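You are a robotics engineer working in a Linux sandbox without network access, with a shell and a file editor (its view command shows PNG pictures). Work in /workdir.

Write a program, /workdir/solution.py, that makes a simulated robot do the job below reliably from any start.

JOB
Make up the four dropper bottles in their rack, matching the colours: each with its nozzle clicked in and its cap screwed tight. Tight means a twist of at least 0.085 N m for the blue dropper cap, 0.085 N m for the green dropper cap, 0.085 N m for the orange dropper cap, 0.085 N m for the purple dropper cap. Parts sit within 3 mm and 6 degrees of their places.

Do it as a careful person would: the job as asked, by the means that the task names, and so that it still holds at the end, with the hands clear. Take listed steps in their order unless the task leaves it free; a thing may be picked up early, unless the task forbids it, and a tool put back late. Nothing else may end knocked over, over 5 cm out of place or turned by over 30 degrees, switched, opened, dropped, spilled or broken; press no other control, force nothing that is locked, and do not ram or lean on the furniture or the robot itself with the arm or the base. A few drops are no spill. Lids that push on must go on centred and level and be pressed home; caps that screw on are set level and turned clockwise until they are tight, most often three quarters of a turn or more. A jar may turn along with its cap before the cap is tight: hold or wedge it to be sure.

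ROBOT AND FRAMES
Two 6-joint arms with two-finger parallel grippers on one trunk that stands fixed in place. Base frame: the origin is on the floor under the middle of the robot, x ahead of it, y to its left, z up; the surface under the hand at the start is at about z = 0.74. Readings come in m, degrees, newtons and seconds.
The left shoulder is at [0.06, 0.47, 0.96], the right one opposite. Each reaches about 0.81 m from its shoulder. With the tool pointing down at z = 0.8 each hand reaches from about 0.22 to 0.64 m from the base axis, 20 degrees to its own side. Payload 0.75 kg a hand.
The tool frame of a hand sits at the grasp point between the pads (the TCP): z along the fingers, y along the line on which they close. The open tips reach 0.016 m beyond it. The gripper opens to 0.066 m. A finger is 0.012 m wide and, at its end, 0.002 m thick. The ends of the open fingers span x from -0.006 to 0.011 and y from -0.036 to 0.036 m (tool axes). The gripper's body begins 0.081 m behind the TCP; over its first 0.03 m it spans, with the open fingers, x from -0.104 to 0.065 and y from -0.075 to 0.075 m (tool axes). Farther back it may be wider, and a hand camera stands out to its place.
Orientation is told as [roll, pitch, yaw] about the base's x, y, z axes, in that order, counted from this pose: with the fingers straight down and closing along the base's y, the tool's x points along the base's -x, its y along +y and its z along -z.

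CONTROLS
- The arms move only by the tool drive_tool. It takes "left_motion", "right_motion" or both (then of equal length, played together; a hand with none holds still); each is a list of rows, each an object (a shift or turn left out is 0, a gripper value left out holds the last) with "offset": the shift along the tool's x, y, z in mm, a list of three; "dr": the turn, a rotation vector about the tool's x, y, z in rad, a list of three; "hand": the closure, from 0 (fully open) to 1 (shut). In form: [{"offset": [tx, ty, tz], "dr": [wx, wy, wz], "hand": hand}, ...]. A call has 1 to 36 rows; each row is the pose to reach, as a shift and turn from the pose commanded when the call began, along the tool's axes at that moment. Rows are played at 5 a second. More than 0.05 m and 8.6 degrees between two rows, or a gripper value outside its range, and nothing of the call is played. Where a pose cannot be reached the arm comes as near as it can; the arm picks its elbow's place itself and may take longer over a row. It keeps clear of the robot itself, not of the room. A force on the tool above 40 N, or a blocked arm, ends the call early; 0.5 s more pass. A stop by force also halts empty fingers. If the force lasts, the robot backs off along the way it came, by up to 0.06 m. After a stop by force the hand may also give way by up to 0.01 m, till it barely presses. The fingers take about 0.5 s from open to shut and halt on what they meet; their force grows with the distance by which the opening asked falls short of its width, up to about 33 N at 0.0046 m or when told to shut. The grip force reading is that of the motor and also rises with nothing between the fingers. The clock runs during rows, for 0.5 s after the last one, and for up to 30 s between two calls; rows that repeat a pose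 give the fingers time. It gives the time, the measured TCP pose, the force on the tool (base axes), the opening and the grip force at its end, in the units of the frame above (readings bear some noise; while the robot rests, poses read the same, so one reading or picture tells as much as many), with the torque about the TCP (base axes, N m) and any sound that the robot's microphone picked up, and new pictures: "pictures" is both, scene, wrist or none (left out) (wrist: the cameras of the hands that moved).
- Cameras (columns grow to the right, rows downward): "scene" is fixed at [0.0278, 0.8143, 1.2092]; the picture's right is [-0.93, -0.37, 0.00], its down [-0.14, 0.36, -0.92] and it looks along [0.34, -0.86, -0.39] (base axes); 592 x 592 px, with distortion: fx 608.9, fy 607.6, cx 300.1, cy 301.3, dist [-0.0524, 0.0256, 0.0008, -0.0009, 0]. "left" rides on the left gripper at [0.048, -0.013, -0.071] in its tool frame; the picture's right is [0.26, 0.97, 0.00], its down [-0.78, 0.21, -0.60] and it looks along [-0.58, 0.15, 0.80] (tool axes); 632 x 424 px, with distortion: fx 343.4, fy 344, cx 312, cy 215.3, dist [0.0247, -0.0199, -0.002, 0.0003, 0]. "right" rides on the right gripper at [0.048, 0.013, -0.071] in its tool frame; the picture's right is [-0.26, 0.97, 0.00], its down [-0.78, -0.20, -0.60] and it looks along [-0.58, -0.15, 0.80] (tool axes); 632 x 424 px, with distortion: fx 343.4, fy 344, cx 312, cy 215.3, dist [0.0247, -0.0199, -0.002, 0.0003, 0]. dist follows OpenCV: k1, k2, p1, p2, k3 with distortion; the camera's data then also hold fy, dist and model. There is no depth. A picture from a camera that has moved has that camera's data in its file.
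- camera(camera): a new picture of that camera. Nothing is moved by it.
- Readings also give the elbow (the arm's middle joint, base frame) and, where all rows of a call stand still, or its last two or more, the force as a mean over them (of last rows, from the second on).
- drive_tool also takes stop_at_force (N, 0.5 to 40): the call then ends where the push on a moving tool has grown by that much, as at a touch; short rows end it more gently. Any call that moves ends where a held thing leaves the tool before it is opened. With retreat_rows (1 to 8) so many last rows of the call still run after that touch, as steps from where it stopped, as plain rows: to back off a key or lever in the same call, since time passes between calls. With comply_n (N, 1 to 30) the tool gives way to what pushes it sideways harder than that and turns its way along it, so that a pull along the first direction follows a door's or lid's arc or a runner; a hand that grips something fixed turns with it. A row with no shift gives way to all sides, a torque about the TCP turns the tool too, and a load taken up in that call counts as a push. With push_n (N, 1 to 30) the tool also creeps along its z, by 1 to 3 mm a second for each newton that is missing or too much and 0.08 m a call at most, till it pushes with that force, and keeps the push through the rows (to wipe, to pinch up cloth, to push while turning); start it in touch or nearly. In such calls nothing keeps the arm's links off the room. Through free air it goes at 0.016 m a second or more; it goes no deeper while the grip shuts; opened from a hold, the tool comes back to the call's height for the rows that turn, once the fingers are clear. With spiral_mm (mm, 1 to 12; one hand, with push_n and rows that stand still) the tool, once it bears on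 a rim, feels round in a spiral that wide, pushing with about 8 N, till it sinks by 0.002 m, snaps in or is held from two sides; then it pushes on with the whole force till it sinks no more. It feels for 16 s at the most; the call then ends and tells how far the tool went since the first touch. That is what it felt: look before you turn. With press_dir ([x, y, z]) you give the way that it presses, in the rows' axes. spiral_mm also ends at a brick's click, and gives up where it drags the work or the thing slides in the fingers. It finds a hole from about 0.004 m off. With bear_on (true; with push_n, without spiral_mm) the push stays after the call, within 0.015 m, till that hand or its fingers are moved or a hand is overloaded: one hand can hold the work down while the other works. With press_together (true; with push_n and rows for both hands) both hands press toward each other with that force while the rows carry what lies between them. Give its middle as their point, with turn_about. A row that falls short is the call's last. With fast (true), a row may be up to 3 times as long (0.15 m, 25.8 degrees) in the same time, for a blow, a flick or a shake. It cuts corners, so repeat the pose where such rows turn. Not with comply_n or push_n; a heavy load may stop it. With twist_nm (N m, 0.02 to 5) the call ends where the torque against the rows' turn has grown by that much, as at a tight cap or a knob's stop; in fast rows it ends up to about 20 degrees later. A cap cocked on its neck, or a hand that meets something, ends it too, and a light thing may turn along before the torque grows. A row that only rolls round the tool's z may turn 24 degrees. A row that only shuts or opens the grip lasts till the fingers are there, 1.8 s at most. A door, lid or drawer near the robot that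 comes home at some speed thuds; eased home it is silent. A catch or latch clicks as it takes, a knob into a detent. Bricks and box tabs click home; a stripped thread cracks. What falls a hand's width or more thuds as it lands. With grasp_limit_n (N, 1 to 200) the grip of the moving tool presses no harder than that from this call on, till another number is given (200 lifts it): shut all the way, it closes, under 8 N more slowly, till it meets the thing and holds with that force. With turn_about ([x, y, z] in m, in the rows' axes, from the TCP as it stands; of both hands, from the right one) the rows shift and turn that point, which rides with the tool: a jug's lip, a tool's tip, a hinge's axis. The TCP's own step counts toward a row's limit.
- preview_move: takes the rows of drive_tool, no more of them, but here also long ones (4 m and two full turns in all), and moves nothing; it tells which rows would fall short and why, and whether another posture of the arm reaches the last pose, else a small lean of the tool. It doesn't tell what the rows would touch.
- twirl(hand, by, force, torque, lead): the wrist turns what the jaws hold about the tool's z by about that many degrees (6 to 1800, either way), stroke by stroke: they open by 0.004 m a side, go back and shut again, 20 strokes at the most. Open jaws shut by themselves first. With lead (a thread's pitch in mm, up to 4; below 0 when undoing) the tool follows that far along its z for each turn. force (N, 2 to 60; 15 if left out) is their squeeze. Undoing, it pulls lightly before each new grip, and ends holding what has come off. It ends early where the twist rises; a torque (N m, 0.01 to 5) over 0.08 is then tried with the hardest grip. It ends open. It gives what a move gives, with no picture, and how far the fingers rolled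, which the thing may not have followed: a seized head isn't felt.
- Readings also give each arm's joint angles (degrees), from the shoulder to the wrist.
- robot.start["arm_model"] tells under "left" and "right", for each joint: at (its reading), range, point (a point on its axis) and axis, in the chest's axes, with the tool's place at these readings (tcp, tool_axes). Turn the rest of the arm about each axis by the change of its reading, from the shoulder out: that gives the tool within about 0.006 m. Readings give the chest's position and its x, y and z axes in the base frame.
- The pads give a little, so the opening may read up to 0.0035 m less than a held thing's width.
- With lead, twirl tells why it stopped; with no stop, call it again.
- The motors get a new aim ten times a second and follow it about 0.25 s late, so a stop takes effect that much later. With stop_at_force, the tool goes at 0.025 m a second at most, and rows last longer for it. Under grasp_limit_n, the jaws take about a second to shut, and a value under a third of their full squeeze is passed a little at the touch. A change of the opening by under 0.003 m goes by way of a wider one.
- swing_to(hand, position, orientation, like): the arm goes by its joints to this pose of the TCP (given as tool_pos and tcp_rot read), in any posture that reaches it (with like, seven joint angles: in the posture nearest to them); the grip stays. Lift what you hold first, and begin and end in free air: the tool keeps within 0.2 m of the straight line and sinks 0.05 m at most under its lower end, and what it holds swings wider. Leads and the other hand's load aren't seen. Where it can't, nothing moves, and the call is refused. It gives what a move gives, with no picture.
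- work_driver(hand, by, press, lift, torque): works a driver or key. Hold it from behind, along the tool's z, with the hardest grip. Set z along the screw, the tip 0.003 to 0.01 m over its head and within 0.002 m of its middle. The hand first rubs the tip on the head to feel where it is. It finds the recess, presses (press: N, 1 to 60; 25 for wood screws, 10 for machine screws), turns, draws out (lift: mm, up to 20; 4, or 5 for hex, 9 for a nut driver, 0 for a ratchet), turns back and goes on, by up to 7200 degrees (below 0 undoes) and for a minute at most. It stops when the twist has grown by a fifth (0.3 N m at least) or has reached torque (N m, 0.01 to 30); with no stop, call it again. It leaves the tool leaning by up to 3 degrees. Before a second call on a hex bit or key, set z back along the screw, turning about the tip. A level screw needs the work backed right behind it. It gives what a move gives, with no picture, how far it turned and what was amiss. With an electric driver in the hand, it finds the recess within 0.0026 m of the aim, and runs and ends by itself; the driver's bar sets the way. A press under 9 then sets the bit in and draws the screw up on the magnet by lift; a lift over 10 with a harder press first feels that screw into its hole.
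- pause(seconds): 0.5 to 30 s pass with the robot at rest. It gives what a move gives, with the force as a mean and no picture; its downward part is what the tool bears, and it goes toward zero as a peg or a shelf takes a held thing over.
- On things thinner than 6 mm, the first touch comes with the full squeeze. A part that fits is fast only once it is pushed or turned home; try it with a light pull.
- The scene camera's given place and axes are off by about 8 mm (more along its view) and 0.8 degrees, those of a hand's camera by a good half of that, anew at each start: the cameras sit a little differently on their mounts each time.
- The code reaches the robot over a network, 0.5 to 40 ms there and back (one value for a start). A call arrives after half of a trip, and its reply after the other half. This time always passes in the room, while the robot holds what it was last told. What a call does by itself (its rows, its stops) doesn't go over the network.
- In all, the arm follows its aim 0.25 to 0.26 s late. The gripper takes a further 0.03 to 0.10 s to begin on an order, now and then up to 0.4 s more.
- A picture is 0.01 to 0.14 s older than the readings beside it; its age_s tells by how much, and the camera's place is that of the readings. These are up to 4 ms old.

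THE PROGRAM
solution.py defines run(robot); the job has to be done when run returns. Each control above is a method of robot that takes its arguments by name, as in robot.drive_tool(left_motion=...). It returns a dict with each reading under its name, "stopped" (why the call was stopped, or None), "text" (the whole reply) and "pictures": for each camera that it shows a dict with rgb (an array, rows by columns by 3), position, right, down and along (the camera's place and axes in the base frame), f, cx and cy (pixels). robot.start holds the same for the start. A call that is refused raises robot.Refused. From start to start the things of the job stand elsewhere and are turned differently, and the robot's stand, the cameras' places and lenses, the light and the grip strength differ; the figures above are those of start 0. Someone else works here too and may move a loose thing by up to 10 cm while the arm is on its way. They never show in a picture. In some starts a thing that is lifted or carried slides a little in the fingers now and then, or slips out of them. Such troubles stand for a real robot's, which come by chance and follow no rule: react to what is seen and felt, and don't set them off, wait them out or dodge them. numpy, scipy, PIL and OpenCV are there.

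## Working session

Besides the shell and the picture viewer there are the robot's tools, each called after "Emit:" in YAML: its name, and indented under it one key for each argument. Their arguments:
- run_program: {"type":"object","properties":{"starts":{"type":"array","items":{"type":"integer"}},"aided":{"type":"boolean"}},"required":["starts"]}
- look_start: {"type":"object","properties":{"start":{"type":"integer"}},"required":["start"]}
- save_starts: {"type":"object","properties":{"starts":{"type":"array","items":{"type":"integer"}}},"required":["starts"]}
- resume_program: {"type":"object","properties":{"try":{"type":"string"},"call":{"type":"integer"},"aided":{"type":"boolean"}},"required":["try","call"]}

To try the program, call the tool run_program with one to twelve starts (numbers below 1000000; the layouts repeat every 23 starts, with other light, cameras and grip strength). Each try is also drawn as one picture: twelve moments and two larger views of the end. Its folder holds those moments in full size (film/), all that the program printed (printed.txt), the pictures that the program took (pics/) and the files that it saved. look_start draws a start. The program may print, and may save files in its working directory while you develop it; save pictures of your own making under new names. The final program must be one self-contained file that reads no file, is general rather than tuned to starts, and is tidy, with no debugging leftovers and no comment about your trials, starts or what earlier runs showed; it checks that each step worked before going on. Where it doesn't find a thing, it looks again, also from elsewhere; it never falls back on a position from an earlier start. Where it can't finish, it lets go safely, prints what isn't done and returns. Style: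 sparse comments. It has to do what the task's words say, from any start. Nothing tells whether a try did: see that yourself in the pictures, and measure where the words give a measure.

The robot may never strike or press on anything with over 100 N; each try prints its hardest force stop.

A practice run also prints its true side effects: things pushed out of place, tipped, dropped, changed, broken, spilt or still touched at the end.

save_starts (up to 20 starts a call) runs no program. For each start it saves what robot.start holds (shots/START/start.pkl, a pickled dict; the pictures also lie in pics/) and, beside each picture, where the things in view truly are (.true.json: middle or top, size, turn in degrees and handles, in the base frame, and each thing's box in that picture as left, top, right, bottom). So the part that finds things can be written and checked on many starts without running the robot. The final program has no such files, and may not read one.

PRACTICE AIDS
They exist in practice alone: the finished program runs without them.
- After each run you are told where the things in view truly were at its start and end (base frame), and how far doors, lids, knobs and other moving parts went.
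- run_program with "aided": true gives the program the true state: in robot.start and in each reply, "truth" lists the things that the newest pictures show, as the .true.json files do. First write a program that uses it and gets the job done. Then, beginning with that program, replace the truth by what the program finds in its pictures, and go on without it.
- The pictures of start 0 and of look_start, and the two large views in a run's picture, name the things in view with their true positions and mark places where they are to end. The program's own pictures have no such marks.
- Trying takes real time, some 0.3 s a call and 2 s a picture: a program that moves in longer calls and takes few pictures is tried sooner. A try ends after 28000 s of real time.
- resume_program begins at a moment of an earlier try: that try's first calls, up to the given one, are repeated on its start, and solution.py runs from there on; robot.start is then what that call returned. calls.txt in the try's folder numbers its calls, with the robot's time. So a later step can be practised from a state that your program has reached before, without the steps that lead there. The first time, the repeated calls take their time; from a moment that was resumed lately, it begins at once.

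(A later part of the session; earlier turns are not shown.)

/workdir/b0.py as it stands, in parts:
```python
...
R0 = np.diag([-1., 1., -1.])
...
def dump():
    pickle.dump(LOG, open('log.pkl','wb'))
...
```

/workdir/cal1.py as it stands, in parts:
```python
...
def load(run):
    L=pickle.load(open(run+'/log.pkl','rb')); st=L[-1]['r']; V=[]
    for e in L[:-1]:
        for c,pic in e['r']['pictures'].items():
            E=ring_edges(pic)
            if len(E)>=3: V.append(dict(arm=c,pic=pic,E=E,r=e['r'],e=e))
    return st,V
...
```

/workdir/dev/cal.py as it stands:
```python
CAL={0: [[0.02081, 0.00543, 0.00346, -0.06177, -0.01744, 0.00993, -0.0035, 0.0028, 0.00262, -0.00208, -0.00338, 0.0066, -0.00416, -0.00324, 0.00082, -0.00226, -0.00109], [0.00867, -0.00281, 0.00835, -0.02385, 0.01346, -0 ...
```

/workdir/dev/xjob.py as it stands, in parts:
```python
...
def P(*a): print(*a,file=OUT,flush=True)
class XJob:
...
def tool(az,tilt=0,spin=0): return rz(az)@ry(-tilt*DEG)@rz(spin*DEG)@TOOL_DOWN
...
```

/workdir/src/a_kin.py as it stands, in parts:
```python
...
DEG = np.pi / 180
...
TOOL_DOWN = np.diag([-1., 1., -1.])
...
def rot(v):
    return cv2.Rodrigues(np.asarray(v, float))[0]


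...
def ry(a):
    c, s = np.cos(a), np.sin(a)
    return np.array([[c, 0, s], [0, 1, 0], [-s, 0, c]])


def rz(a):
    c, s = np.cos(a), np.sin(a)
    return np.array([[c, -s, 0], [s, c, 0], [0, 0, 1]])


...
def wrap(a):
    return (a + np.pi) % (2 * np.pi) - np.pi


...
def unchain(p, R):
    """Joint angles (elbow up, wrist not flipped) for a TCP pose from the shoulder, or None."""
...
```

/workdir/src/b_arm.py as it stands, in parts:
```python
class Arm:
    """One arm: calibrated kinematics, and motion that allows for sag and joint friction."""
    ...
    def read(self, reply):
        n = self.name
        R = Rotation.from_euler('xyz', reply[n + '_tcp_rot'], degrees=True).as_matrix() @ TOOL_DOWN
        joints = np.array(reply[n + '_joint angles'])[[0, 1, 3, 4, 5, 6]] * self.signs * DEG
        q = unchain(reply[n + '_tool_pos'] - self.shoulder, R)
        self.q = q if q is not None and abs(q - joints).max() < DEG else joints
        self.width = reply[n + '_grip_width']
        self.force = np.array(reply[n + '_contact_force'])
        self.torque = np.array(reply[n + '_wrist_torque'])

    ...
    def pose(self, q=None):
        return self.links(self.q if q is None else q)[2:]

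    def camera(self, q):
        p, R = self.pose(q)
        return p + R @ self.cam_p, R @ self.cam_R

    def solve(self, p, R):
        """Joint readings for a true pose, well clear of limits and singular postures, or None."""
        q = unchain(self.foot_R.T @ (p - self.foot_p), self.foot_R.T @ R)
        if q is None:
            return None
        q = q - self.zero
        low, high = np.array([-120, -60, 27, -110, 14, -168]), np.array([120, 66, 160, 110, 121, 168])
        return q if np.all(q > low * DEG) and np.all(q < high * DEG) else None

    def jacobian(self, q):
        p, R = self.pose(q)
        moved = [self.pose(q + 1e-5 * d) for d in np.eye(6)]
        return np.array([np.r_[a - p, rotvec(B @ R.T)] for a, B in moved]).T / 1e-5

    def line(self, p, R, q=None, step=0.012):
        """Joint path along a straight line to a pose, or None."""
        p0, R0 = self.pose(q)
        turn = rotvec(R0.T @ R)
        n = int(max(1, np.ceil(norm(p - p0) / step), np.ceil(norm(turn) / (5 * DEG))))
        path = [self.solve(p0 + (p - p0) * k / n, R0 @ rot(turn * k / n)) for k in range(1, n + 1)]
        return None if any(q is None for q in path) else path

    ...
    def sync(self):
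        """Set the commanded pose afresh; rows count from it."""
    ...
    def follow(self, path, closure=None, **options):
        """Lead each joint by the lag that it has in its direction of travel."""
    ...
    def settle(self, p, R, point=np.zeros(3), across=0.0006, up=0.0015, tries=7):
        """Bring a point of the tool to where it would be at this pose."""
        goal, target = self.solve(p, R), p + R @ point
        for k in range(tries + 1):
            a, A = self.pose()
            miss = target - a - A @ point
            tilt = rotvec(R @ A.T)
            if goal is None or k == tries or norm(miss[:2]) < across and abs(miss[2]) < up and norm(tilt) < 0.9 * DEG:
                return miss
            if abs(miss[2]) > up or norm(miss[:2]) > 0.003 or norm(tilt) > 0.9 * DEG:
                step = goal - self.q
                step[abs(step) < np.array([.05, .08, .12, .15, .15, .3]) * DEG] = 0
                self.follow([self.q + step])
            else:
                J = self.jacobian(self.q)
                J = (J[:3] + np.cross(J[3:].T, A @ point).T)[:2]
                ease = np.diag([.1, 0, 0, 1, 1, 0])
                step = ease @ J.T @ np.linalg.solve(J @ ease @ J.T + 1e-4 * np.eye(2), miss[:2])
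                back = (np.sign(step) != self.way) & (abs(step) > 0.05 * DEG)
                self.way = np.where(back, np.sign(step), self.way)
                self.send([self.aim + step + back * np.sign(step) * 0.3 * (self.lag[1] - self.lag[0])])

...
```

```bash
cd /workdir && D=$(ls -d runs/*_start* | tail -1); echo $D; cat $D/out.txt | sed 's/ t=[0-9.]* / /; s/z=\[[^]]*\]//' | cut -c1-230
```

```text
runs/009_start4
['stopped', 'text', 'clock', 'left_tool_pos', 'left_tcp_rot', 'left_contact_force', 'left_mean force', 'left_wrist_torque', 'left_grip_width', 'left_finger_force', 'left_joint angles', 'left_elbow', 'right_tool_pos', 'right_tcp_ro
2449
[1] open p=[462.7  79.3 828.4]  q6=122 F=[ 6.4 -7.   1.4] T=[0.28 0.16 0.  ] w=0.0361 ff=0.1  ([0.464, 0.078, 0.822], 41.0, 0) ([0.464, 0.078, 0.78], -52.0, 0)
[2] back p=[459.7  82.5 819.7]  q6=-118 F=[ 2.3 -2.5  1.7] T=[0.16 0.18 0.01] w=0.0361 ff=0.1  ([0.464, 0.078, 0.822], 41.0, 0) ([0.464, 0.078, 0.78], -52.0, 0)
[10] set p=[460.6  83.4 823.1]  q6=-118 F=[ 17.5 -16.8  -4.5] T=[ 0.09  0.27 -0.01] w=0.0361 ff=0.0  ([0.464, 0.078, 0.822], 41.0, 0) ([0.464, 0.078, 0.78], -52.0, 0)
[11] grip p=[460.8  83.2 825. ]  q6=-118 F=[-1.4  2.   0.9] T=[-0.26 -0.26  0.04] w=0.0211 ff=22.9  ([0.461, 0.079, 0.824], 41.0, 3) ([0.463, 0.079, 0.782], -52.0, 3)
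[12] press p=[461.4  83.8 822.8]  q6=-118 F=[ 12.2 -11.1   4.8] T=[ 0.18  0.05 -0.05] w=0.0213 ff=22.7  ([0.461, 0.08, 0.823], 41.0, 3) ([0.463, 0.079, 0.78], -51.0, 3)
[13] twist 0.55 p=[463.2  84.7 823. ]  q6=-99 F=[ 12.3 -11.6   3.5] T=[0.05 0.02 0.09] w=0.0212 ff=23.2  ([0.462, 0.082, 0.823], 22.0, 3) ([0.463, 0.08, 0.78], -56.0, 3)
[14] twist 0.65 p=[463.   85.4 822.7]  q6=-79 F=[ 9.5 -8.7  1.7] T=[0.04 0.03 0.07] w=0.0212 ff=23.4  ([0.461, 0.084, 0.823], 2.0, 3) ([0.461, 0.081, 0.781], -58.0, 3)
[15] twist 0.51 p=[460.3  82.5 822.7]  q6=-59 F=[-3.5  4.   0.9] T=[-0.49 -0.32  0.08] w=0.0212 ff=22.8  ([0.457, 0.082, 0.822], -20.0, 3) ([0.459, 0.081, 0.781], -60.0, 3)
[16] twist 0.13 p=[459.4  81.9 822.2]  q6=-38 F=[ 2.5 -3.7  2.5] T=[-0.34 -0.39  0.02] w=0.0209 ff=22.7  ([0.456, 0.083, 0.822], -41.0, 5) ([0.459, 0.081, 0.781], -61.0, 5)
[17] twist 0.41 p=[458.5  82.2 822.2]  q6=-18 F=[ 10.  -10.1   4.3] T=[0.   0.03 0.02] w=0.0209 ff=22.9  ([0.455, 0.084, 0.822], -61.0, 6) ([0.459, 0.082, 0.781], -65.0, 6)
[18] twist 0.32 p=[458.6  82.5 822.1]  q6=2 F=[-1.7  0.9  3. ] T=[-0.33 -0.22  0.03] w=0.021 ff=22.8  ([0.456, 0.087, 0.822], -81.0, 7) ([0.459, 0.082, 0.781], -68.0, 7)
[19] twist 0.12 p=[459.1  83.9 822.4]  q6=22 F=[-6.2  6.2  1.5] T=[-0.16 -0.19  0.  ] w=0.0209 ff=23.1  ([0.458, 0.089, 0.822], -101.0, 8) ([0.46, 0.083, 0.781], -70.0, 8)
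[20] twist 0.37 p=[460.5  84.5 822. ]  q6=42 F=[ 2.1 -1.7  2.6] T=[-0.08 -0.2   0.06] w=0.0209 ff=22.7  ([0.462, 0.09, 0.822], -121.0, 9) ([0.461, 0.084, 0.781], -79.0, 9)
[21] twist 0.56 p=[461.8  84.9 821.8]  q6=61 F=[ 11.8 -11.1   4.7] T=[0.23 0.08 0.03] w=0.0209 ff=22.6  ([0.465, 0.091, 0.822], -140.0, 10) ([0.462, 0.084, 0.781], -79.0, 10)
[22] twist 0.67 p=[462.6  85.4 822.2]  q6=81 F=[ 7.1 -5.4  1.7] T=[-0.01 -0.11  0.08] w=0.021 ff=22.9  ([0.467, 0.09, 0.822], -159.0, 11) ([0.463, 0.084, 0.781], -79.0, 11)
[23] twist 0.72 p=[462.5  85.3 822.4]  q6=101 F=[-2.4  3.4  0.1] T=[-0.31 -0.55  0.02] w=0.0209 ff=23.3  ([0.468, 0.089, 0.822], -179.0, 11) ([0.462, 0.084, 0.782], -79.0, 11)
[24] twist 0.23 p=[460.8  83.9 822.3]  q6=122 F=[ 7.7 -6.4  3.2] T=[0.11 0.1  0.04] w=0.0209 ff=22.7  ([0.467, 0.086, 0.822], 160.0, 9) ([0.462, 0.083, 0.782], -88.0, 9)
[26] open p=[460.8  82.7 825.1]  q6=122 F=[ 16.4 -15.1  -2.3] T=[ 0.3   0.15 -0.02] w=0.036 ff=0.1  ([0.459, 0.081, 0.821], 160.0, 0) ([0.459, 0.081, 0.78], -88.0, 0)
[27] back p=[460.5  82.5 825.6]  q6=-118 F=[ 3.  -3.7 -4.3] T=[-0.13 -0.11  0.  ] w=0.036 ff=0.0  ([0.459, 0.081, 0.821], 160.0, 0) ([0.459, 0.081, 0.78], -88.0, 0)
[28] grip p=[460.4  82.5 826. ]  q6=-118 F=[ 3.3 -1.7  0.3] T=[-0.13 -0.24 -0.01] w=0.0208 ff=22.8  ([0.461, 0.081, 0.821], 160.0, 2) ([0.46, 0.081, 0.781], -88.0, 2)
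[29] press p=[459.   82.5 824.5]  q6=-118 F=[ 0.8  0.1 17.8] T=[-0.19 -0.22 -0.03] w=0.0208 ff=23.1  ([0.46, 0.081, 0.82], 159.0, 1) ([0.459, 0.081, 0.78], -88.0, 1)
[30] twist 0.24 p=[459.1  83.7 824.1]  q6=-98 F=[ 6.  -5.5 18.9] T=[0.22 0.16 0.05] w=0.0208 ff=22.7  ([0.459, 0.082, 0.82], 140.0, 1) ([0.459, 0.083, 0.78], -102.0, 1)
[31] twist 0.10 p=[459.3  83.3 823.9]  q6=-78 F=[10.5 -9.3 18.7] T=[0.14 0.17 0.06] w=0.0208 ff=23.2  ([0.459, 0.082, 0.82], 120.0, 1) ([0.458, 0.082, 0.78], -119.0, 1)
[32] twist 0.44 p=[458.8  82.3 823.5]  q6=-59 F=[ 8.4 -8.2 19.1] T=[0.2  0.19 0.  ] w=0.0208 ff=22.9  ([0.458, 0.082, 0.82], 100.0, 0) ([0.458, 0.082, 0.78], -139.0, 0)
[33] twist 0.68 p=[458.3  81.8 823.2]  q6=-39 F=[ 5.7 -6.6 18. ] T=[0.13 0.2  0.03] w=0.0208 ff=23.7  ([0.458, 0.082, 0.82], 81.0, 0) ([0.458, 0.082, 0.78], -159.0, 0)
[34] twist 0.48 p=[457.9  81.6 822.9]  q6=-19 F=[  8.3 -10.   18.6] T=[0.08 0.25 0.08] w=0.0208 ff=22.9  ([0.457, 0.083, 0.82], 61.0, 1) ([0.458, 0.082, 0.78], -178.0, 1)
[35] twist 0.47 p=[457.8  81.8 823. ]  q6=1 F=[ 8.3 -8.8 17.1] T=[0.08 0.24 0.05] w=0.0208 ff=23.2  ([0.457, 0.083, 0.82], 41.0, 1) ([0.458, 0.082, 0.78], 162.0, 1)
[36] twist 0.17 p=[457.6  81.9 822.8]  q6=22 F=[ 5.8 -7.  16.5] T=[0.17 0.16 0.05] w=0.0208 ff=23.1  ([0.458, 0.084, 0.82], 21.0, 1) ([0.458, 0.083, 0.78], 144.0, 1)
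[37] twist 0.25 p=[457.1  82.2 822.7]  q6=42 F=[  9.3 -10.6  18.7] T=[0.33 0.1  0.  ] w=0.0208 ff=22.9  ([0.458, 0.084, 0.82], 1.0, 2) ([0.458, 0.083, 0.78], 125.0, 2)
[38] twist 0.47 p=[457.2  82.1 822.5]  q6=61 F=[-1.1  1.2 16.9] T=[-0.06 -0.11  0.09] w=0.021 ff=23.1  ([0.459, 0.084, 0.82], -18.0, 2) ([0.458, 0.083, 0.78], 106.0, 2)
[39] twist 0.18 p=[457.6  81.6 821.3]  q6=82 F=[ 6.8 -8.4 17.5] T=[ 0.15 -0.1   0.02] w=0.021 ff=22.7  ([0.46, 0.083, 0.82], -35.0, 2) ([0.459, 0.083, 0.78], 89.0, 2)
[40] twist 0.43 p=[456.9  82.  819.7]  q6=101 F=[ 5.7 -6.9 14.8] T=[0.04 0.12 0.09] w=0.021 ff=23.0  ([0.459, 0.083, 0.82], -48.0, 1) ([0.458, 0.083, 0.78], 76.0, 1)
[41] twist 0.69 p=[456.5  82.  819.3]  q6=121 F=[ 8.7 -8.1 15.8] T=[0.05 0.22 0.07] w=0.0207 ff=22.9  ([0.459, 0.083, 0.82], -65.0, 1) ([0.458, 0.083, 0.78], 58.0, 1)
[44] up p=[459.7  80.7 874.2]  q6=122 F=[ 0.7 -1.5 -6.5] T=[-0.27 -0.1   0.02] w=0.0503 ff=0.1  ([0.459, 0.081, 0.821], -66.0, 0) ([0.459, 0.081, 0.78], 58.0, 0)
```

```bash
cd /workdir && cat > dev/e6.py <<'E'
def run(robot):
    J=XJob(robot,CAL[4]); L,Rr=J.arms; L.sync(); Rr.sync(); V=[]
    def shot():
        pic=robot.camera(camera='right')['pictures']['right']; V.append((pic,Rr.camera(Rr.q),L.pose(),L.width))
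    def jmove(a,p,R):
        q=a.solve(np.array(p),R); assert q is not None,(p,R); a.follow([q]); P(J.r['stopped'],'out of reach' in J.r['text'])
    jmove(Rr,[.25,-.17,.98],tool(62*DEG,50))
    for s in range(-165,166,22):
        jmove(L,[.37,.13,.89],tool(-47*DEG,0,s)); shot()
    for s in range(160,-161,-40):
        jmove(L,[.37,.04,.93],tool(-60*DEG,50,s)); shot()
    jmove(Rr,[.25,-.14,1.13],tool(60*DEG,20))
    for s in range(-160,161,40):
        jmove(L,[.40,.08,.88],tool(-47*DEG,10,s)); shot()
    pickle.dump(V,open('views.pkl','wb'))
E
cat src/a_kin.py src/b_arm.py dev/cal.py dev/xjob.py dev/e6.py > solution.py; python3 -m py_compile solution.py
```

```text
(no output)
```

Emit:
run_program:
  starts: [4]

```text
start 4: the program crashed; ended at 2 s after 2 calls; force stops 0; side effects: none; picture: runs/010_start4/film.png
truly, at the start (base frame, m): dropper rack middle [0.463, 0.049, 0.751], turned -90.0 degrees; blue dropper bottle middle [0.388, 0.194, 0.774], turned -1.0 degrees; green dropper bottle middle [0.545, 0.198, 0.774], turned 35.0 degrees; orange dropper bottle middle [0.446, 0.514, 0.774], turned 62.0 degrees; purple dropper bottle middle [0.307, 0.2, 0.774], turned -166.0 degrees; blue dropper nozzle middle [0.577, 0.024, 0.752], turned -136.0 degrees; blue dropper cap middle [0.462, -0.259, 0.762], turned 116.0 degrees; green dropper nozzle middle [0.34, -0.073, 0.752], turned 56.0 degrees; green dropper cap middle [0.365, 0.081, 0.758], turned 152.0 degrees; orange dropper nozzle middle [0.597, 0.103, 0.752], turned 156.0 degrees; orange dropper cap middle [0.448, -0.116, 0.758], turned -164.0 degrees; purple dropper nozzle middle [0.6, -0.073, 0.752], turned -139.0 degrees; purple dropper cap middle [0.568, -0.248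, 0.762], turned -69.0 degrees; job tray middle [0.475, 0.347, 0.746], turned -90.0 degrees; job tray middle [0.485, -0.277, 0.748], turned -74.0 degrees
truly, at the end (base frame, m): dropper rack middle [0.463, 0.049, 0.751], turned -90.0 degrees; blue dropper bottle middle [0.388, 0.194, 0.774], turned -1.0 degrees; green dropper bottle middle [0.545, 0.198, 0.774], turned 35.0 degrees; orange dropper bottle middle [0.446, 0.514, 0.774], turned 62.0 degrees; purple dropper bottle middle [0.307, 0.2, 0.774], turned -166.0 degrees; blue dropper nozzle middle [0.577, 0.024, 0.752], turned -136.0 degrees; blue dropper cap middle [0.462, -0.259, 0.762], turned 116.0 degrees; green dropper nozzle middle [0.34, -0.073, 0.752], turned 56.0 degrees; green dropper cap middle [0.365, 0.081, 0.758], turned 152.0 degrees; orange dropper nozzle middle [0.597, 0.103, 0.752], turned 156.0 degrees; orange dropper cap middle [0.448, -0.116, 0.758], turned -164.0 degrees; purple dropper nozzle middle [0.6, -0.073, 0.752], turned -139.0 degrees; purple dropper cap middle [0.568, -0.248, 0.762], turned -69.0 degrees; job tray middle [0.475, 0.347, 0.746], turned -90.0 degrees; job tray middle [0.485, -0.277, 0.748], turned -74.0 degrees
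Traceback (most recent call last):
  File "solution.py", line 271, in run
    jmove(Rr,[.25,-.17,.98],tool(62*DEG,50))
    ~~~~~^^^^^^^^^^^^^^^^^^^^^^^^^^^^^^^^^^^
  File "solution.py", line 270, in jmove
    q=a.solve(np.array(p),R); assert q is not None,(p,R); a.follow([q]); P(J.r['stopped'],'out of reach' in J.r['text'])
                                     ^^^^^^^^^^^^^
AssertionError: ([0.25, -0.17, 0.98], array([[-0.3 , -0.88,  0.36],
       [-0.57,  0.47,  0.68],
       [-0.77,  0.  , -0.64]]))
```

```bash
cd /workdir && D=$(ls -d runs/*_start* | tail -1); echo $D; cat $D/out.txt | sort | uniq -c; python3 mont.py v/m.png 3 0.75 $(ls $D/pics/*right.png | sed -n '2p;6p;10p;14p;19p;22p;25p;28p;31p')
```

```text
runs/010_start4Traceback (most recent call last):
  File "/workdir/mont.py", line 13, in <module>
    mont(sys.argv[4:],sys.argv[1],int(sys.argv[2]),float(sys.argv[3]))
    ~~~~^^^^^^^^^^^^^^^^^^^^^^^^^^^^^^^^^^^^^^^^^^^^^^^^^^^^^^^^^^^^^^
  File "/workdir/mont.py", line 4, in mont
    h=max(i.shape[0] for i in ims); w=max(i.shape[1] for i in ims)
ValueError: max() iterable argument is empty
```

View /workdir/v/m.png

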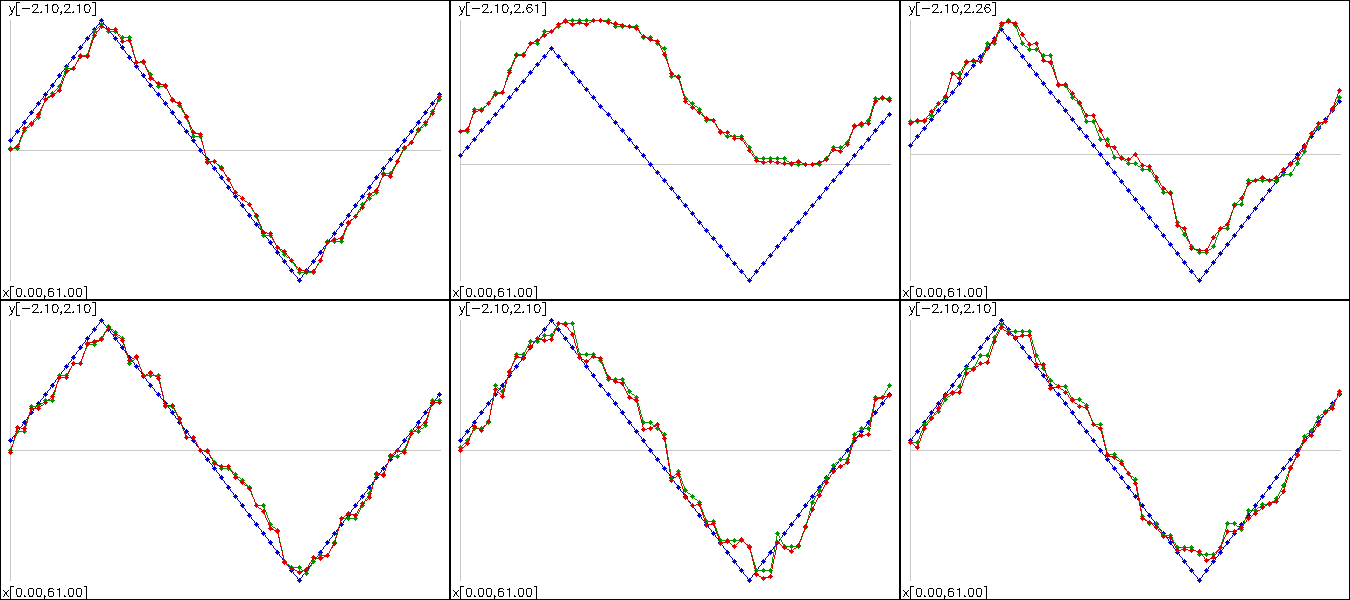

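```bash
cd /workdir && python3 - <<'E'
s=open('src/b_arm.py').read()
a=s.index('    def solve(');b=s.index('    def jacobian')
s=s[:a]+'''    def solve(self, p, R, near=None):
        """Joint readings for a true pose, well clear of limits and singular postures, or None."""
        q = unchain(self.foot_R.T @ (p - self.foot_p), self.foot_R.T @ R)
        if q is None:
            return None
        flipped = abs(q[3]) > np.pi / 2 if near is None else near[4] < 0
        q = (flip(q) if flipped else q) - self.zero
        return q if np.all(q > LOW) and np.all(q < HIGH) and abs(q[4]) > 14 * DEG else None

'''+s[b:]
s=s.replace("""        q = unchain(reply[n + '_tool_pos'] - self.shoulder, R)
""","""        q = unchain(reply[n + '_tool_pos'] - self.shoulder, R)
        q = flip(q) if q is not None and joints[4] < 0 else q
""")
s=s.replace("path = [self.solve(p0 + (p - p0) * k / n, R0 @ rot(turn * k / n)) for","near = self.q if q is None else q\n        path = [self.solve(p0 + (p - p0) * k / n, R0 @ rot(turn * k / n), near) for").replace("self.solve(p, R), p + R @ point","self.solve(p, R, self.q), p + R @ point")
open('src/b_arm.py','w').write(s)
s=open('src/a_kin.py').read()
s=s.replace("0.1997\n","0.1997\nLOW, HIGH = np.array([-120, -60, 27, -125, -100, -168]) * DEG, np.array([120, 66, 160, 125, 121, 168]) * DEG\n")
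s+='''
def flip(q):
    return np.array([q[0], q[1], q[2], wrap(q[3] + np.pi), -q[4], wrap(q[5] + np.pi)])

'''
open('src/a_kin.py','w').write(s)
E
cat > off.py <<'E'
import types,pickle
exec(open('src/a_kin.py').read()+open('src/b_arm.py').read()+open('dev/cal.py').read())
np.set_printoptions(precision=2,suppress=True,linewidth=170)
def tool(az,tilt=0,spin=0): return rz(az)@ry(-tilt*DEG)@rz(spin*DEG)@TOOL_DOWN
st=pickle.load(open('shots/4/start.pkl','rb'))
job=types.SimpleNamespace(robot=types.SimpleNamespace(start=st)); L,Rr=Arm(job,'left'),Arm(job,'right')
E
python3 - <<'E'
exec(open('/workdir/off.py').read())
for a,p,R in [(Rr,[.27,-.15,1.08],tool(57*DEG,42)),(Rr,[.27,-.15,1.02],tool(57*DEG,35)),(L,[.40,.14,.89],tool(-44*DEG,0,-165)),(L,[.40,.14,.89],tool(-44*DEG,0,165)),(L,[.40,.06,.96],tool(-50*DEG,45,160)),(L,[.40,.06,.96],tool(-50*DEG,45,-160)),(Rr,[.27,-.13,1.16],tool(57*DEG,20)),(L,[.42,.08,.88],tool(-47*DEG,10,160))]:
    q=a.solve(np.array(p),R); print(None if q is None else q/DEG)
E
sed -i 's/\[.25,-.17,.98\],tool(62\*DEG,50)/[.27,-.15,1.02],tool(57*DEG,35)/; s/\[.37,.13,.89\],tool(-47/[.40,.14,.89],tool(-44/; s/\[.37,.04,.93\],tool(-60\*DEG,50/[.40,.06,.96],tool(-50*DEG,45/; s/\[.25,-.14,1.13\],tool(60\*DEG,20)/[.27,-.13,1.16],tool(57*DEG,20)/; s/\[.40,.08,.88\]/[.42,.08,.88]/; s/range(-165,166,22)/range(-160,161,20)/' dev/e6.py
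cat src/a_kin.py src/b_arm.py dev/cal.py dev/xjob.py dev/e6.py > solution.py
```

```text
[ 56.58 -20.44 116.87   0.43  41.57  -0.63]
[ 56.61 -15.06 120.86   0.36  39.2   -0.6 ]
[-44.14  28.05  82.88   0.    69.07 164.86]
[ -44.14   28.05   82.88    0.     69.07 -165.14]
[ -50.45   12.91  104.48    1.06   17.61 -161.33]
[-50.45  12.91 104.48   1.06  17.61 158.67]
[58.57 -3.03 76.61 -0.54 86.43  1.51]
[ -47.31   33.16   76.72    0.06   60.12 -160.34]
```

Emit:
run_program:
  starts: [4]
  aided: true

```text
start 4: the program ran to its end; ended at 63 s after 74 calls; force stops 0; side effects: none; picture: runs/011_start4/film.png
truly, at the start (base frame, m): dropper rack middle [0.463, 0.049, 0.751], turned -90.0 degrees; blue dropper bottle middle [0.388, 0.194, 0.774], turned -1.0 degrees; green dropper bottle middle [0.545, 0.198, 0.774], turned 35.0 degrees; orange dropper bottle middle [0.446, 0.514, 0.774], turned 62.0 degrees; purple dropper bottle middle [0.307, 0.2, 0.774], turned -166.0 degrees; blue dropper nozzle middle [0.577, 0.024, 0.752], turned -136.0 degrees; blue dropper cap middle [0.462, -0.259, 0.762], turned 116.0 degrees; green dropper nozzle middle [0.34, -0.073, 0.752], turned 56.0 degrees; green dropper cap middle [0.365, 0.081, 0.758], turned 152.0 degrees; orange dropper nozzle middle [0.597, 0.103, 0.752], turned 156.0 degrees; orange dropper cap middle [0.448, -0.116, 0.758], turned -164.0 degrees; purple dropper nozzle middle [0.6, -0.073, 0.752], turned -139.0 degrees; purple dropper cap middle [0.568, -0.248, 0.762], turned -69.0 degrees; job tray middle [0.475, 0.347, 0.746], turned -90.0 degrees; job tray middle [0.485, -0.277, 0.748], turned -74.0 degrees
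truly, at the end (base frame, m): dropper rack middle [0.463, 0.049, 0.751], turned -90.0 degrees; blue dropper bottle middle [0.388, 0.194, 0.774], turned -1.0 degrees; green dropper bottle middle [0.545, 0.198, 0.774], turned 35.0 degrees; orange dropper bottle middle [0.446, 0.514, 0.774], turned 62.0 degrees; purple dropper bottle middle [0.307, 0.2, 0.774], turned -166.0 degrees; blue dropper nozzle middle [0.577, 0.024, 0.752], turned -136.0 degrees; blue dropper cap middle [0.462, -0.259, 0.762], turned 116.0 degrees; green dropper nozzle middle [0.34, -0.073, 0.752], turned 56.0 degrees; green dropper cap middle [0.365, 0.081, 0.758], turned 152.0 degrees; orange dropper nozzle middle [0.597, 0.103, 0.752], turned 156.0 degrees; orange dropper cap middle [0.448, -0.116, 0.758], turned -164.0 degrees; purple dropper nozzle middle [0.6, -0.073, 0.752], turned -139.0 degrees; purple dropper cap middle [0.568, -0.248, 0.762], turned -69.0 degrees; job tray middle [0.475, 0.347, 0.746], turned -90.0 degrees; leaflet middle [0.743, 0.065, 0.873], turned -89.0 degrees; job tray middle [0.485, -0.277, 0.748], turned -74.0 degrees
```

```bash
cd /workdir && D=$(ls -d runs/*_start* | tail -1); echo $D; cat $D/out.txt | sort | uniq -c; python3 mont.py v/m.png 3 0.7 $(ls $D/pics/*right.png | sed -n '2p;6p;10p;14p;20p;23p;26p;29p;32p')
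```

```text
runs/011_start4
     37 None False
```

```bash
cd /workdir; ls; ls dev src runs; wc -l src/* dev/*
```

```text
__pycache__
b0.py
cal1.py
cal2.py
cal3.py
dev
fr1.py
mont.py
off.py
pics
plotl.py
runs
shots
solution.py
src
start0
tab.py
v
dev:
base0.py
cal.py
e1.py
e2.py
e3.py
e4.py
e5.py
e6.py
kin0.py
s4.py
xjob.py

runs:
002_start1
004_start0
005_start0
005_start22
005_start4
006_start4
007_start4
008_start4
009_start4
010_start4
011_start4

src:
a_kin.py
b_arm.py
   85 src/a_kin.py
  160 src/b_arm.py
   38 dev/base0.py
    1 dev/cal.py
   29 dev/e1.py
   26 dev/e2.py
   24 dev/e3.py
   54 dev/e4.py
   19 dev/e5.py
   15 dev/e6.py
    9 dev/kin0.py
    5 dev/s4.py
   25 dev/xjob.py
  490 total
```

```bash
cd /workdir; cat src/a_kin.py src/b_arm.py
```

```text
import itertools

import cv2
import numpy as np
from scipy.ndimage import map_coordinates
from scipy.optimize import least_squares
from scipy.spatial.transform import Rotation

DEG = np.pi / 180
UP = np.array([0., 0., 1.])
TOOL_DOWN = np.diag([-1., 1., -1.])
FLANGE = np.array([[0., 0., 1.], [0., 1., 0.], [-1., 0., 0.]])
CRANK, UPPER, FORE, HAND = 0.05955, 0.3, 0.3, 0.1997
LOW, HIGH = np.array([-120, -60, 27, -125, -100, -168]) * DEG, np.array([120, 66, 160, 125, 121, 168]) * DEG


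def unit(v):
    v = np.asarray(v, float)
    return v / (np.linalg.norm(v) + 1e-12)


def norm(v):
    return float(np.linalg.norm(v))


def rot(v):
    return cv2.Rodrigues(np.asarray(v, float))[0]


def rotvec(R):
    return Rotation.from_matrix(R).as_rotvec()


def rx(a):
    c, s = np.cos(a), np.sin(a)
    return np.array([[1, 0, 0], [0, c, -s], [0, s, c]])


def ry(a):
    c, s = np.cos(a), np.sin(a)
    return np.array([[c, 0, s], [0, 1, 0], [-s, 0, c]])


def rz(a):
    c, s = np.cos(a), np.sin(a)
    return np.array([[c, -s, 0], [s, c, 0], [0, 0, 1]])


def heading(a):
    return np.array([np.cos(a), np.sin(a), 0.])


def wrap(a):
    return (a + np.pi) % (2 * np.pi) - np.pi


def chain(q):
    """Elbow, wrist, TCP and tool axes, from the shoulder."""
    waist = rz(q[0])
    fore = waist @ ry(q[1] + q[2] - np.pi / 2)
    elbow = waist @ ry(q[1]) @ [CRANK, 0, UPPER]
    wrist = elbow + fore[:, 0] * FORE
    R = fore @ rx(q[3]) @ ry(q[4]) @ rx(q[5]) @ FLANGE
    return elbow, wrist, wrist + R[:, 2] * HAND, R


def unchain(p, R):
    """Joint angles (elbow up, wrist not flipped) for a TCP pose from the shoulder, or None."""
    w = p - R[:, 2] * HAND
    r, d, upper = np.hypot(w[0], w[1]), norm(w), np.hypot(CRANK, UPPER)
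    c = (d * d - upper ** 2 - FORE ** 2) / (2 * upper * FORE)
    if abs(c) >= 1:
        return None
    bend, crank = np.arccos(c), np.arctan2(CRANK, UPPER)
    q0 = np.arctan2(w[1], w[0])
    q1 = np.arctan2(r, w[2]) - np.arctan2(FORE * np.sin(bend), upper + FORE * c) - crank
    q2 = bend + crank
    W = (rz(q0) @ ry(q1 + q2 - np.pi / 2)).T @ R @ FLANGE.T
    return np.array([q0, q1, q2, np.arctan2(W[1, 0], -W[2, 0]), np.arccos(np.clip(W[0, 0], -1, 1)),
                     np.arctan2(W[0, 1], W[0, 2])])


def flip(q):
    return np.array([q[0], q[1], q[2], wrap(q[3] + np.pi), -q[4], wrap(q[5] + np.pi)])


class Arm:
    """One arm: calibrated kinematics, and motion that allows for sag and joint friction."""

    STIFFNESS = np.array([43., 265., 227., 10.6, 37., 10.4])

    def __init__(self, job, name):
        self.job, self.robot, self.name = job, job.robot, name
        start = self.robot.start
        model, chest = start['arm_model'][name], np.array(start['chest position'])
        self.side = 1 if name == 'left' else -1
        self.signs = np.array([-self.side, 1, 1, -self.side, 1, -self.side])
        self.shoulder = chest + model['point'][1]
        pic, axes = start['pictures'][name], np.array(model['tool_axes'])
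        self.mount_p = axes @ (pic['position'] - chest - model['tcp'])
        self.mount_R = rot(rotvec(axes @ np.c_[pic['right'], pic['down'], pic['along']]))
        self.set_errors(np.zeros(17))
        self.lag = np.array([[-.12, -1.9, -.7, -.15, -.35, -.15], [.12, -.35, .1, .15, .05, .15]]) * DEG
        self.way = np.zeros(6)
        self.read(start)
        self.aim, self.synced = self.q.copy(), False
        self.closure, self.held = 0., None

    def set_errors(self, e):
        """Joint zeros, shift and tilt of the arm's foot, shift and turn of the camera."""
        self.errors, self.zero = e, e[:6]
        self.foot_p, self.foot_R = self.shoulder + e[6:9], rot([e[9], e[10], 0])
        self.cam_p, self.cam_R = self.mount_p + e[11:14], self.mount_R @ rot(e[14:17])

    def read(self, reply):
        n = self.name
        R = Rotation.from_euler('xyz', reply[n + '_tcp_rot'], degrees=True).as_matrix() @ TOOL_DOWN
        joints = np.array(reply[n + '_joint angles'])[[0, 1, 3, 4, 5, 6]] * self.signs * DEG
        q = unchain(reply[n + '_tool_pos'] - self.shoulder, R)
        q = flip(q) if q is not None and joints[4] < 0 else q
        self.q = q if q is not None and abs(q - joints).max() < DEG else joints
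        self.width = reply[n + '_grip_width']
        self.force = np.array(reply[n + '_contact_force'])
        self.torque = np.array(reply[n + '_wrist_torque'])

    def links(self, q):
        elbow, wrist, p, R = chain(q + self.zero)
        F = self.foot_R
        return self.foot_p + F @ elbow, self.foot_p + F @ wrist, self.foot_p + F @ p, F @ R

    def pose(self, q=None):
        return self.links(self.q if q is None else q)[2:]

    def camera(self, q):
        p, R = self.pose(q)
        return p + R @ self.cam_p, R @ self.cam_R

    def solve(self, p, R, near=None):
        """Joint readings for a true pose, well clear of limits and singular postures, or None."""
        q = unchain(self.foot_R.T @ (p - self.foot_p), self.foot_R.T @ R)
        if q is None:
            return None
        flipped = abs(q[3]) > np.pi / 2 if near is None else near[4] < 0
        q = (flip(q) if flipped else q) - self.zero
        return q if np.all(q > LOW) and np.all(q < HIGH) and abs(q[4]) > 14 * DEG else None

    def jacobian(self, q):
        p, R = self.pose(q)
        moved = [self.pose(q + 1e-5 * d) for d in np.eye(6)]
        return np.array([np.r_[a - p, rotvec(B @ R.T)] for a, B in moved]).T / 1e-5

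    def line(self, p, R, q=None, step=0.012):
        """Joint path along a straight line to a pose, or None."""
        p0, R0 = self.pose(q)
        turn = rotvec(R0.T @ R)
        n = int(max(1, np.ceil(norm(p - p0) / step), np.ceil(norm(turn) / (5 * DEG))))
        near = self.q if q is None else q
        path = [self.solve(p0 + (p - p0) * k / n, R0 @ rot(turn * k / n), near) for k in range(1, n + 1)]
        return None if any(q is None for q in path) else path

    def send(self, aims, closure=None, **options):
        """Play motor aims as rows. Returns the last reply."""
        rows, last = [], self.aim
        for aim in aims:
            (_, _, a, A), (_, _, b, B) = chain(last), chain(aim)
            roll_only = norm((aim - last)[:5]) < 1e-6
            limit = (20 if roll_only else 7.5) * DEG
            n = int(max(1, np.ceil(norm(b - a) / 0.04), np.ceil(norm(rotvec(A.T @ B)) / limit)))
            if n > 1:
                n = max(n, int(np.ceil(abs(aim - last).max() / limit)))
            rows += [last + (aim - last) * k / n for k in range(1, n + 1)]
            last = aim
        if closure is not None:
            self.closure = float(np.clip(closure, 0, 1))
        for first in range(0, len(rows), 36):
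            _, _, p0, R0 = chain(self.aim)
            motion = []
            for q in rows[first:first + 36]:
                _, _, p, R = chain(q)
                motion.append({'offset': (R0.T @ (p - p0) * 1000).tolist(), 'dr': rotvec(R0.T @ R).tolist(),
                               'hand': self.closure})
            reply = self.job.call('drive_tool', **{self.name + '_motion': motion}, **options)
            self.aim = q
            if reply['stopped'] or 'out of reach' in reply['text']:
                self.lose_aim()
                break
        return reply

    def lose_aim(self):
        self.aim, self.synced = self.q + self.lag.mean(0), False

    def sync(self):
        """Set the commanded pose afresh; rows count from it."""
        aim = self.q + self.lag.mean(0)
        _, _, p, R = chain(aim)
        self.job.call('swing_to', hand=self.name, position=(p + self.shoulder).tolist(),
                      orientation=Rotation.from_matrix(R @ TOOL_DOWN).as_euler('xyz', degrees=True).tolist(),
                      like=np.insert(aim * self.signs / DEG, 2, 0.).tolist())
        self.aim, self.synced, self.way = aim, True, np.zeros(6)

    def follow(self, path, closure=None, **options):
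        """Lead each joint by the lag that it has in its direction of travel."""
        aims, last, lead = [], self.q, self.aim - self.q
        travel = np.zeros(6)
        for q in path:
            moving = abs(q - last) > 0.04 * DEG
            way = np.where(moving, np.sign(q - last), self.way)
            turned = way != self.way
            lead = np.where(turned, np.where(way > 0, self.lag[1], self.lag[0]), lead)
            travel = np.where(turned, 0, travel) + abs(q - last)
            aims.append(q + lead)
            last, self.way = q, way
        reply = self.send(aims, closure, **options)
        if self.synced and abs(self.q - last).max() < 1.2 * DEG:
            for j in np.flatnonzero(travel > 0.5 * DEG):
                k = int(self.way[j] > 0)
                self.lag[k, j] += 0.5 * (self.aim[j] - self.q[j] - self.lag[k, j])
        return reply

    def settle(self, p, R, point=np.zeros(3), across=0.0006, up=0.0015, tries=7):
        """Bring a point of the tool to where it would be at this pose."""
        goal, target = self.solve(p, R, self.q), p + R @ point
        for k in range(tries + 1):
            a, A = self.pose()
            miss = target - a - A @ point
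            tilt = rotvec(R @ A.T)
            if goal is None or k == tries or norm(miss[:2]) < across and abs(miss[2]) < up and norm(tilt) < 0.9 * DEG:
                return miss
            if abs(miss[2]) > up or norm(miss[:2]) > 0.003 or norm(tilt) > 0.9 * DEG:
                step = goal - self.q
                step[abs(step) < np.array([.05, .08, .12, .15, .15, .3]) * DEG] = 0
                self.follow([self.q + step])
            else:
                J = self.jacobian(self.q)
                J = (J[:3] + np.cross(J[3:].T, A @ point).T)[:2]
                ease = np.diag([.1, 0, 0, 1, 1, 0])
                step = ease @ J.T @ np.linalg.solve(J @ ease @ J.T + 1e-4 * np.eye(2), miss[:2])
                back = (np.sign(step) != self.way) & (abs(step) > 0.05 * DEG)
                self.way = np.where(back, np.sign(step), self.way)
                self.send([self.aim + step + back * np.sign(step) * 0.3 * (self.lag[1] - self.lag[0])])

    def grip(self, width, force=200):
        """Open to a width, or shut (width 0) with a limited force."""
        return self.send([self.aim] * 2, 1 - width / 0.066, grasp_limit_n=force)
```

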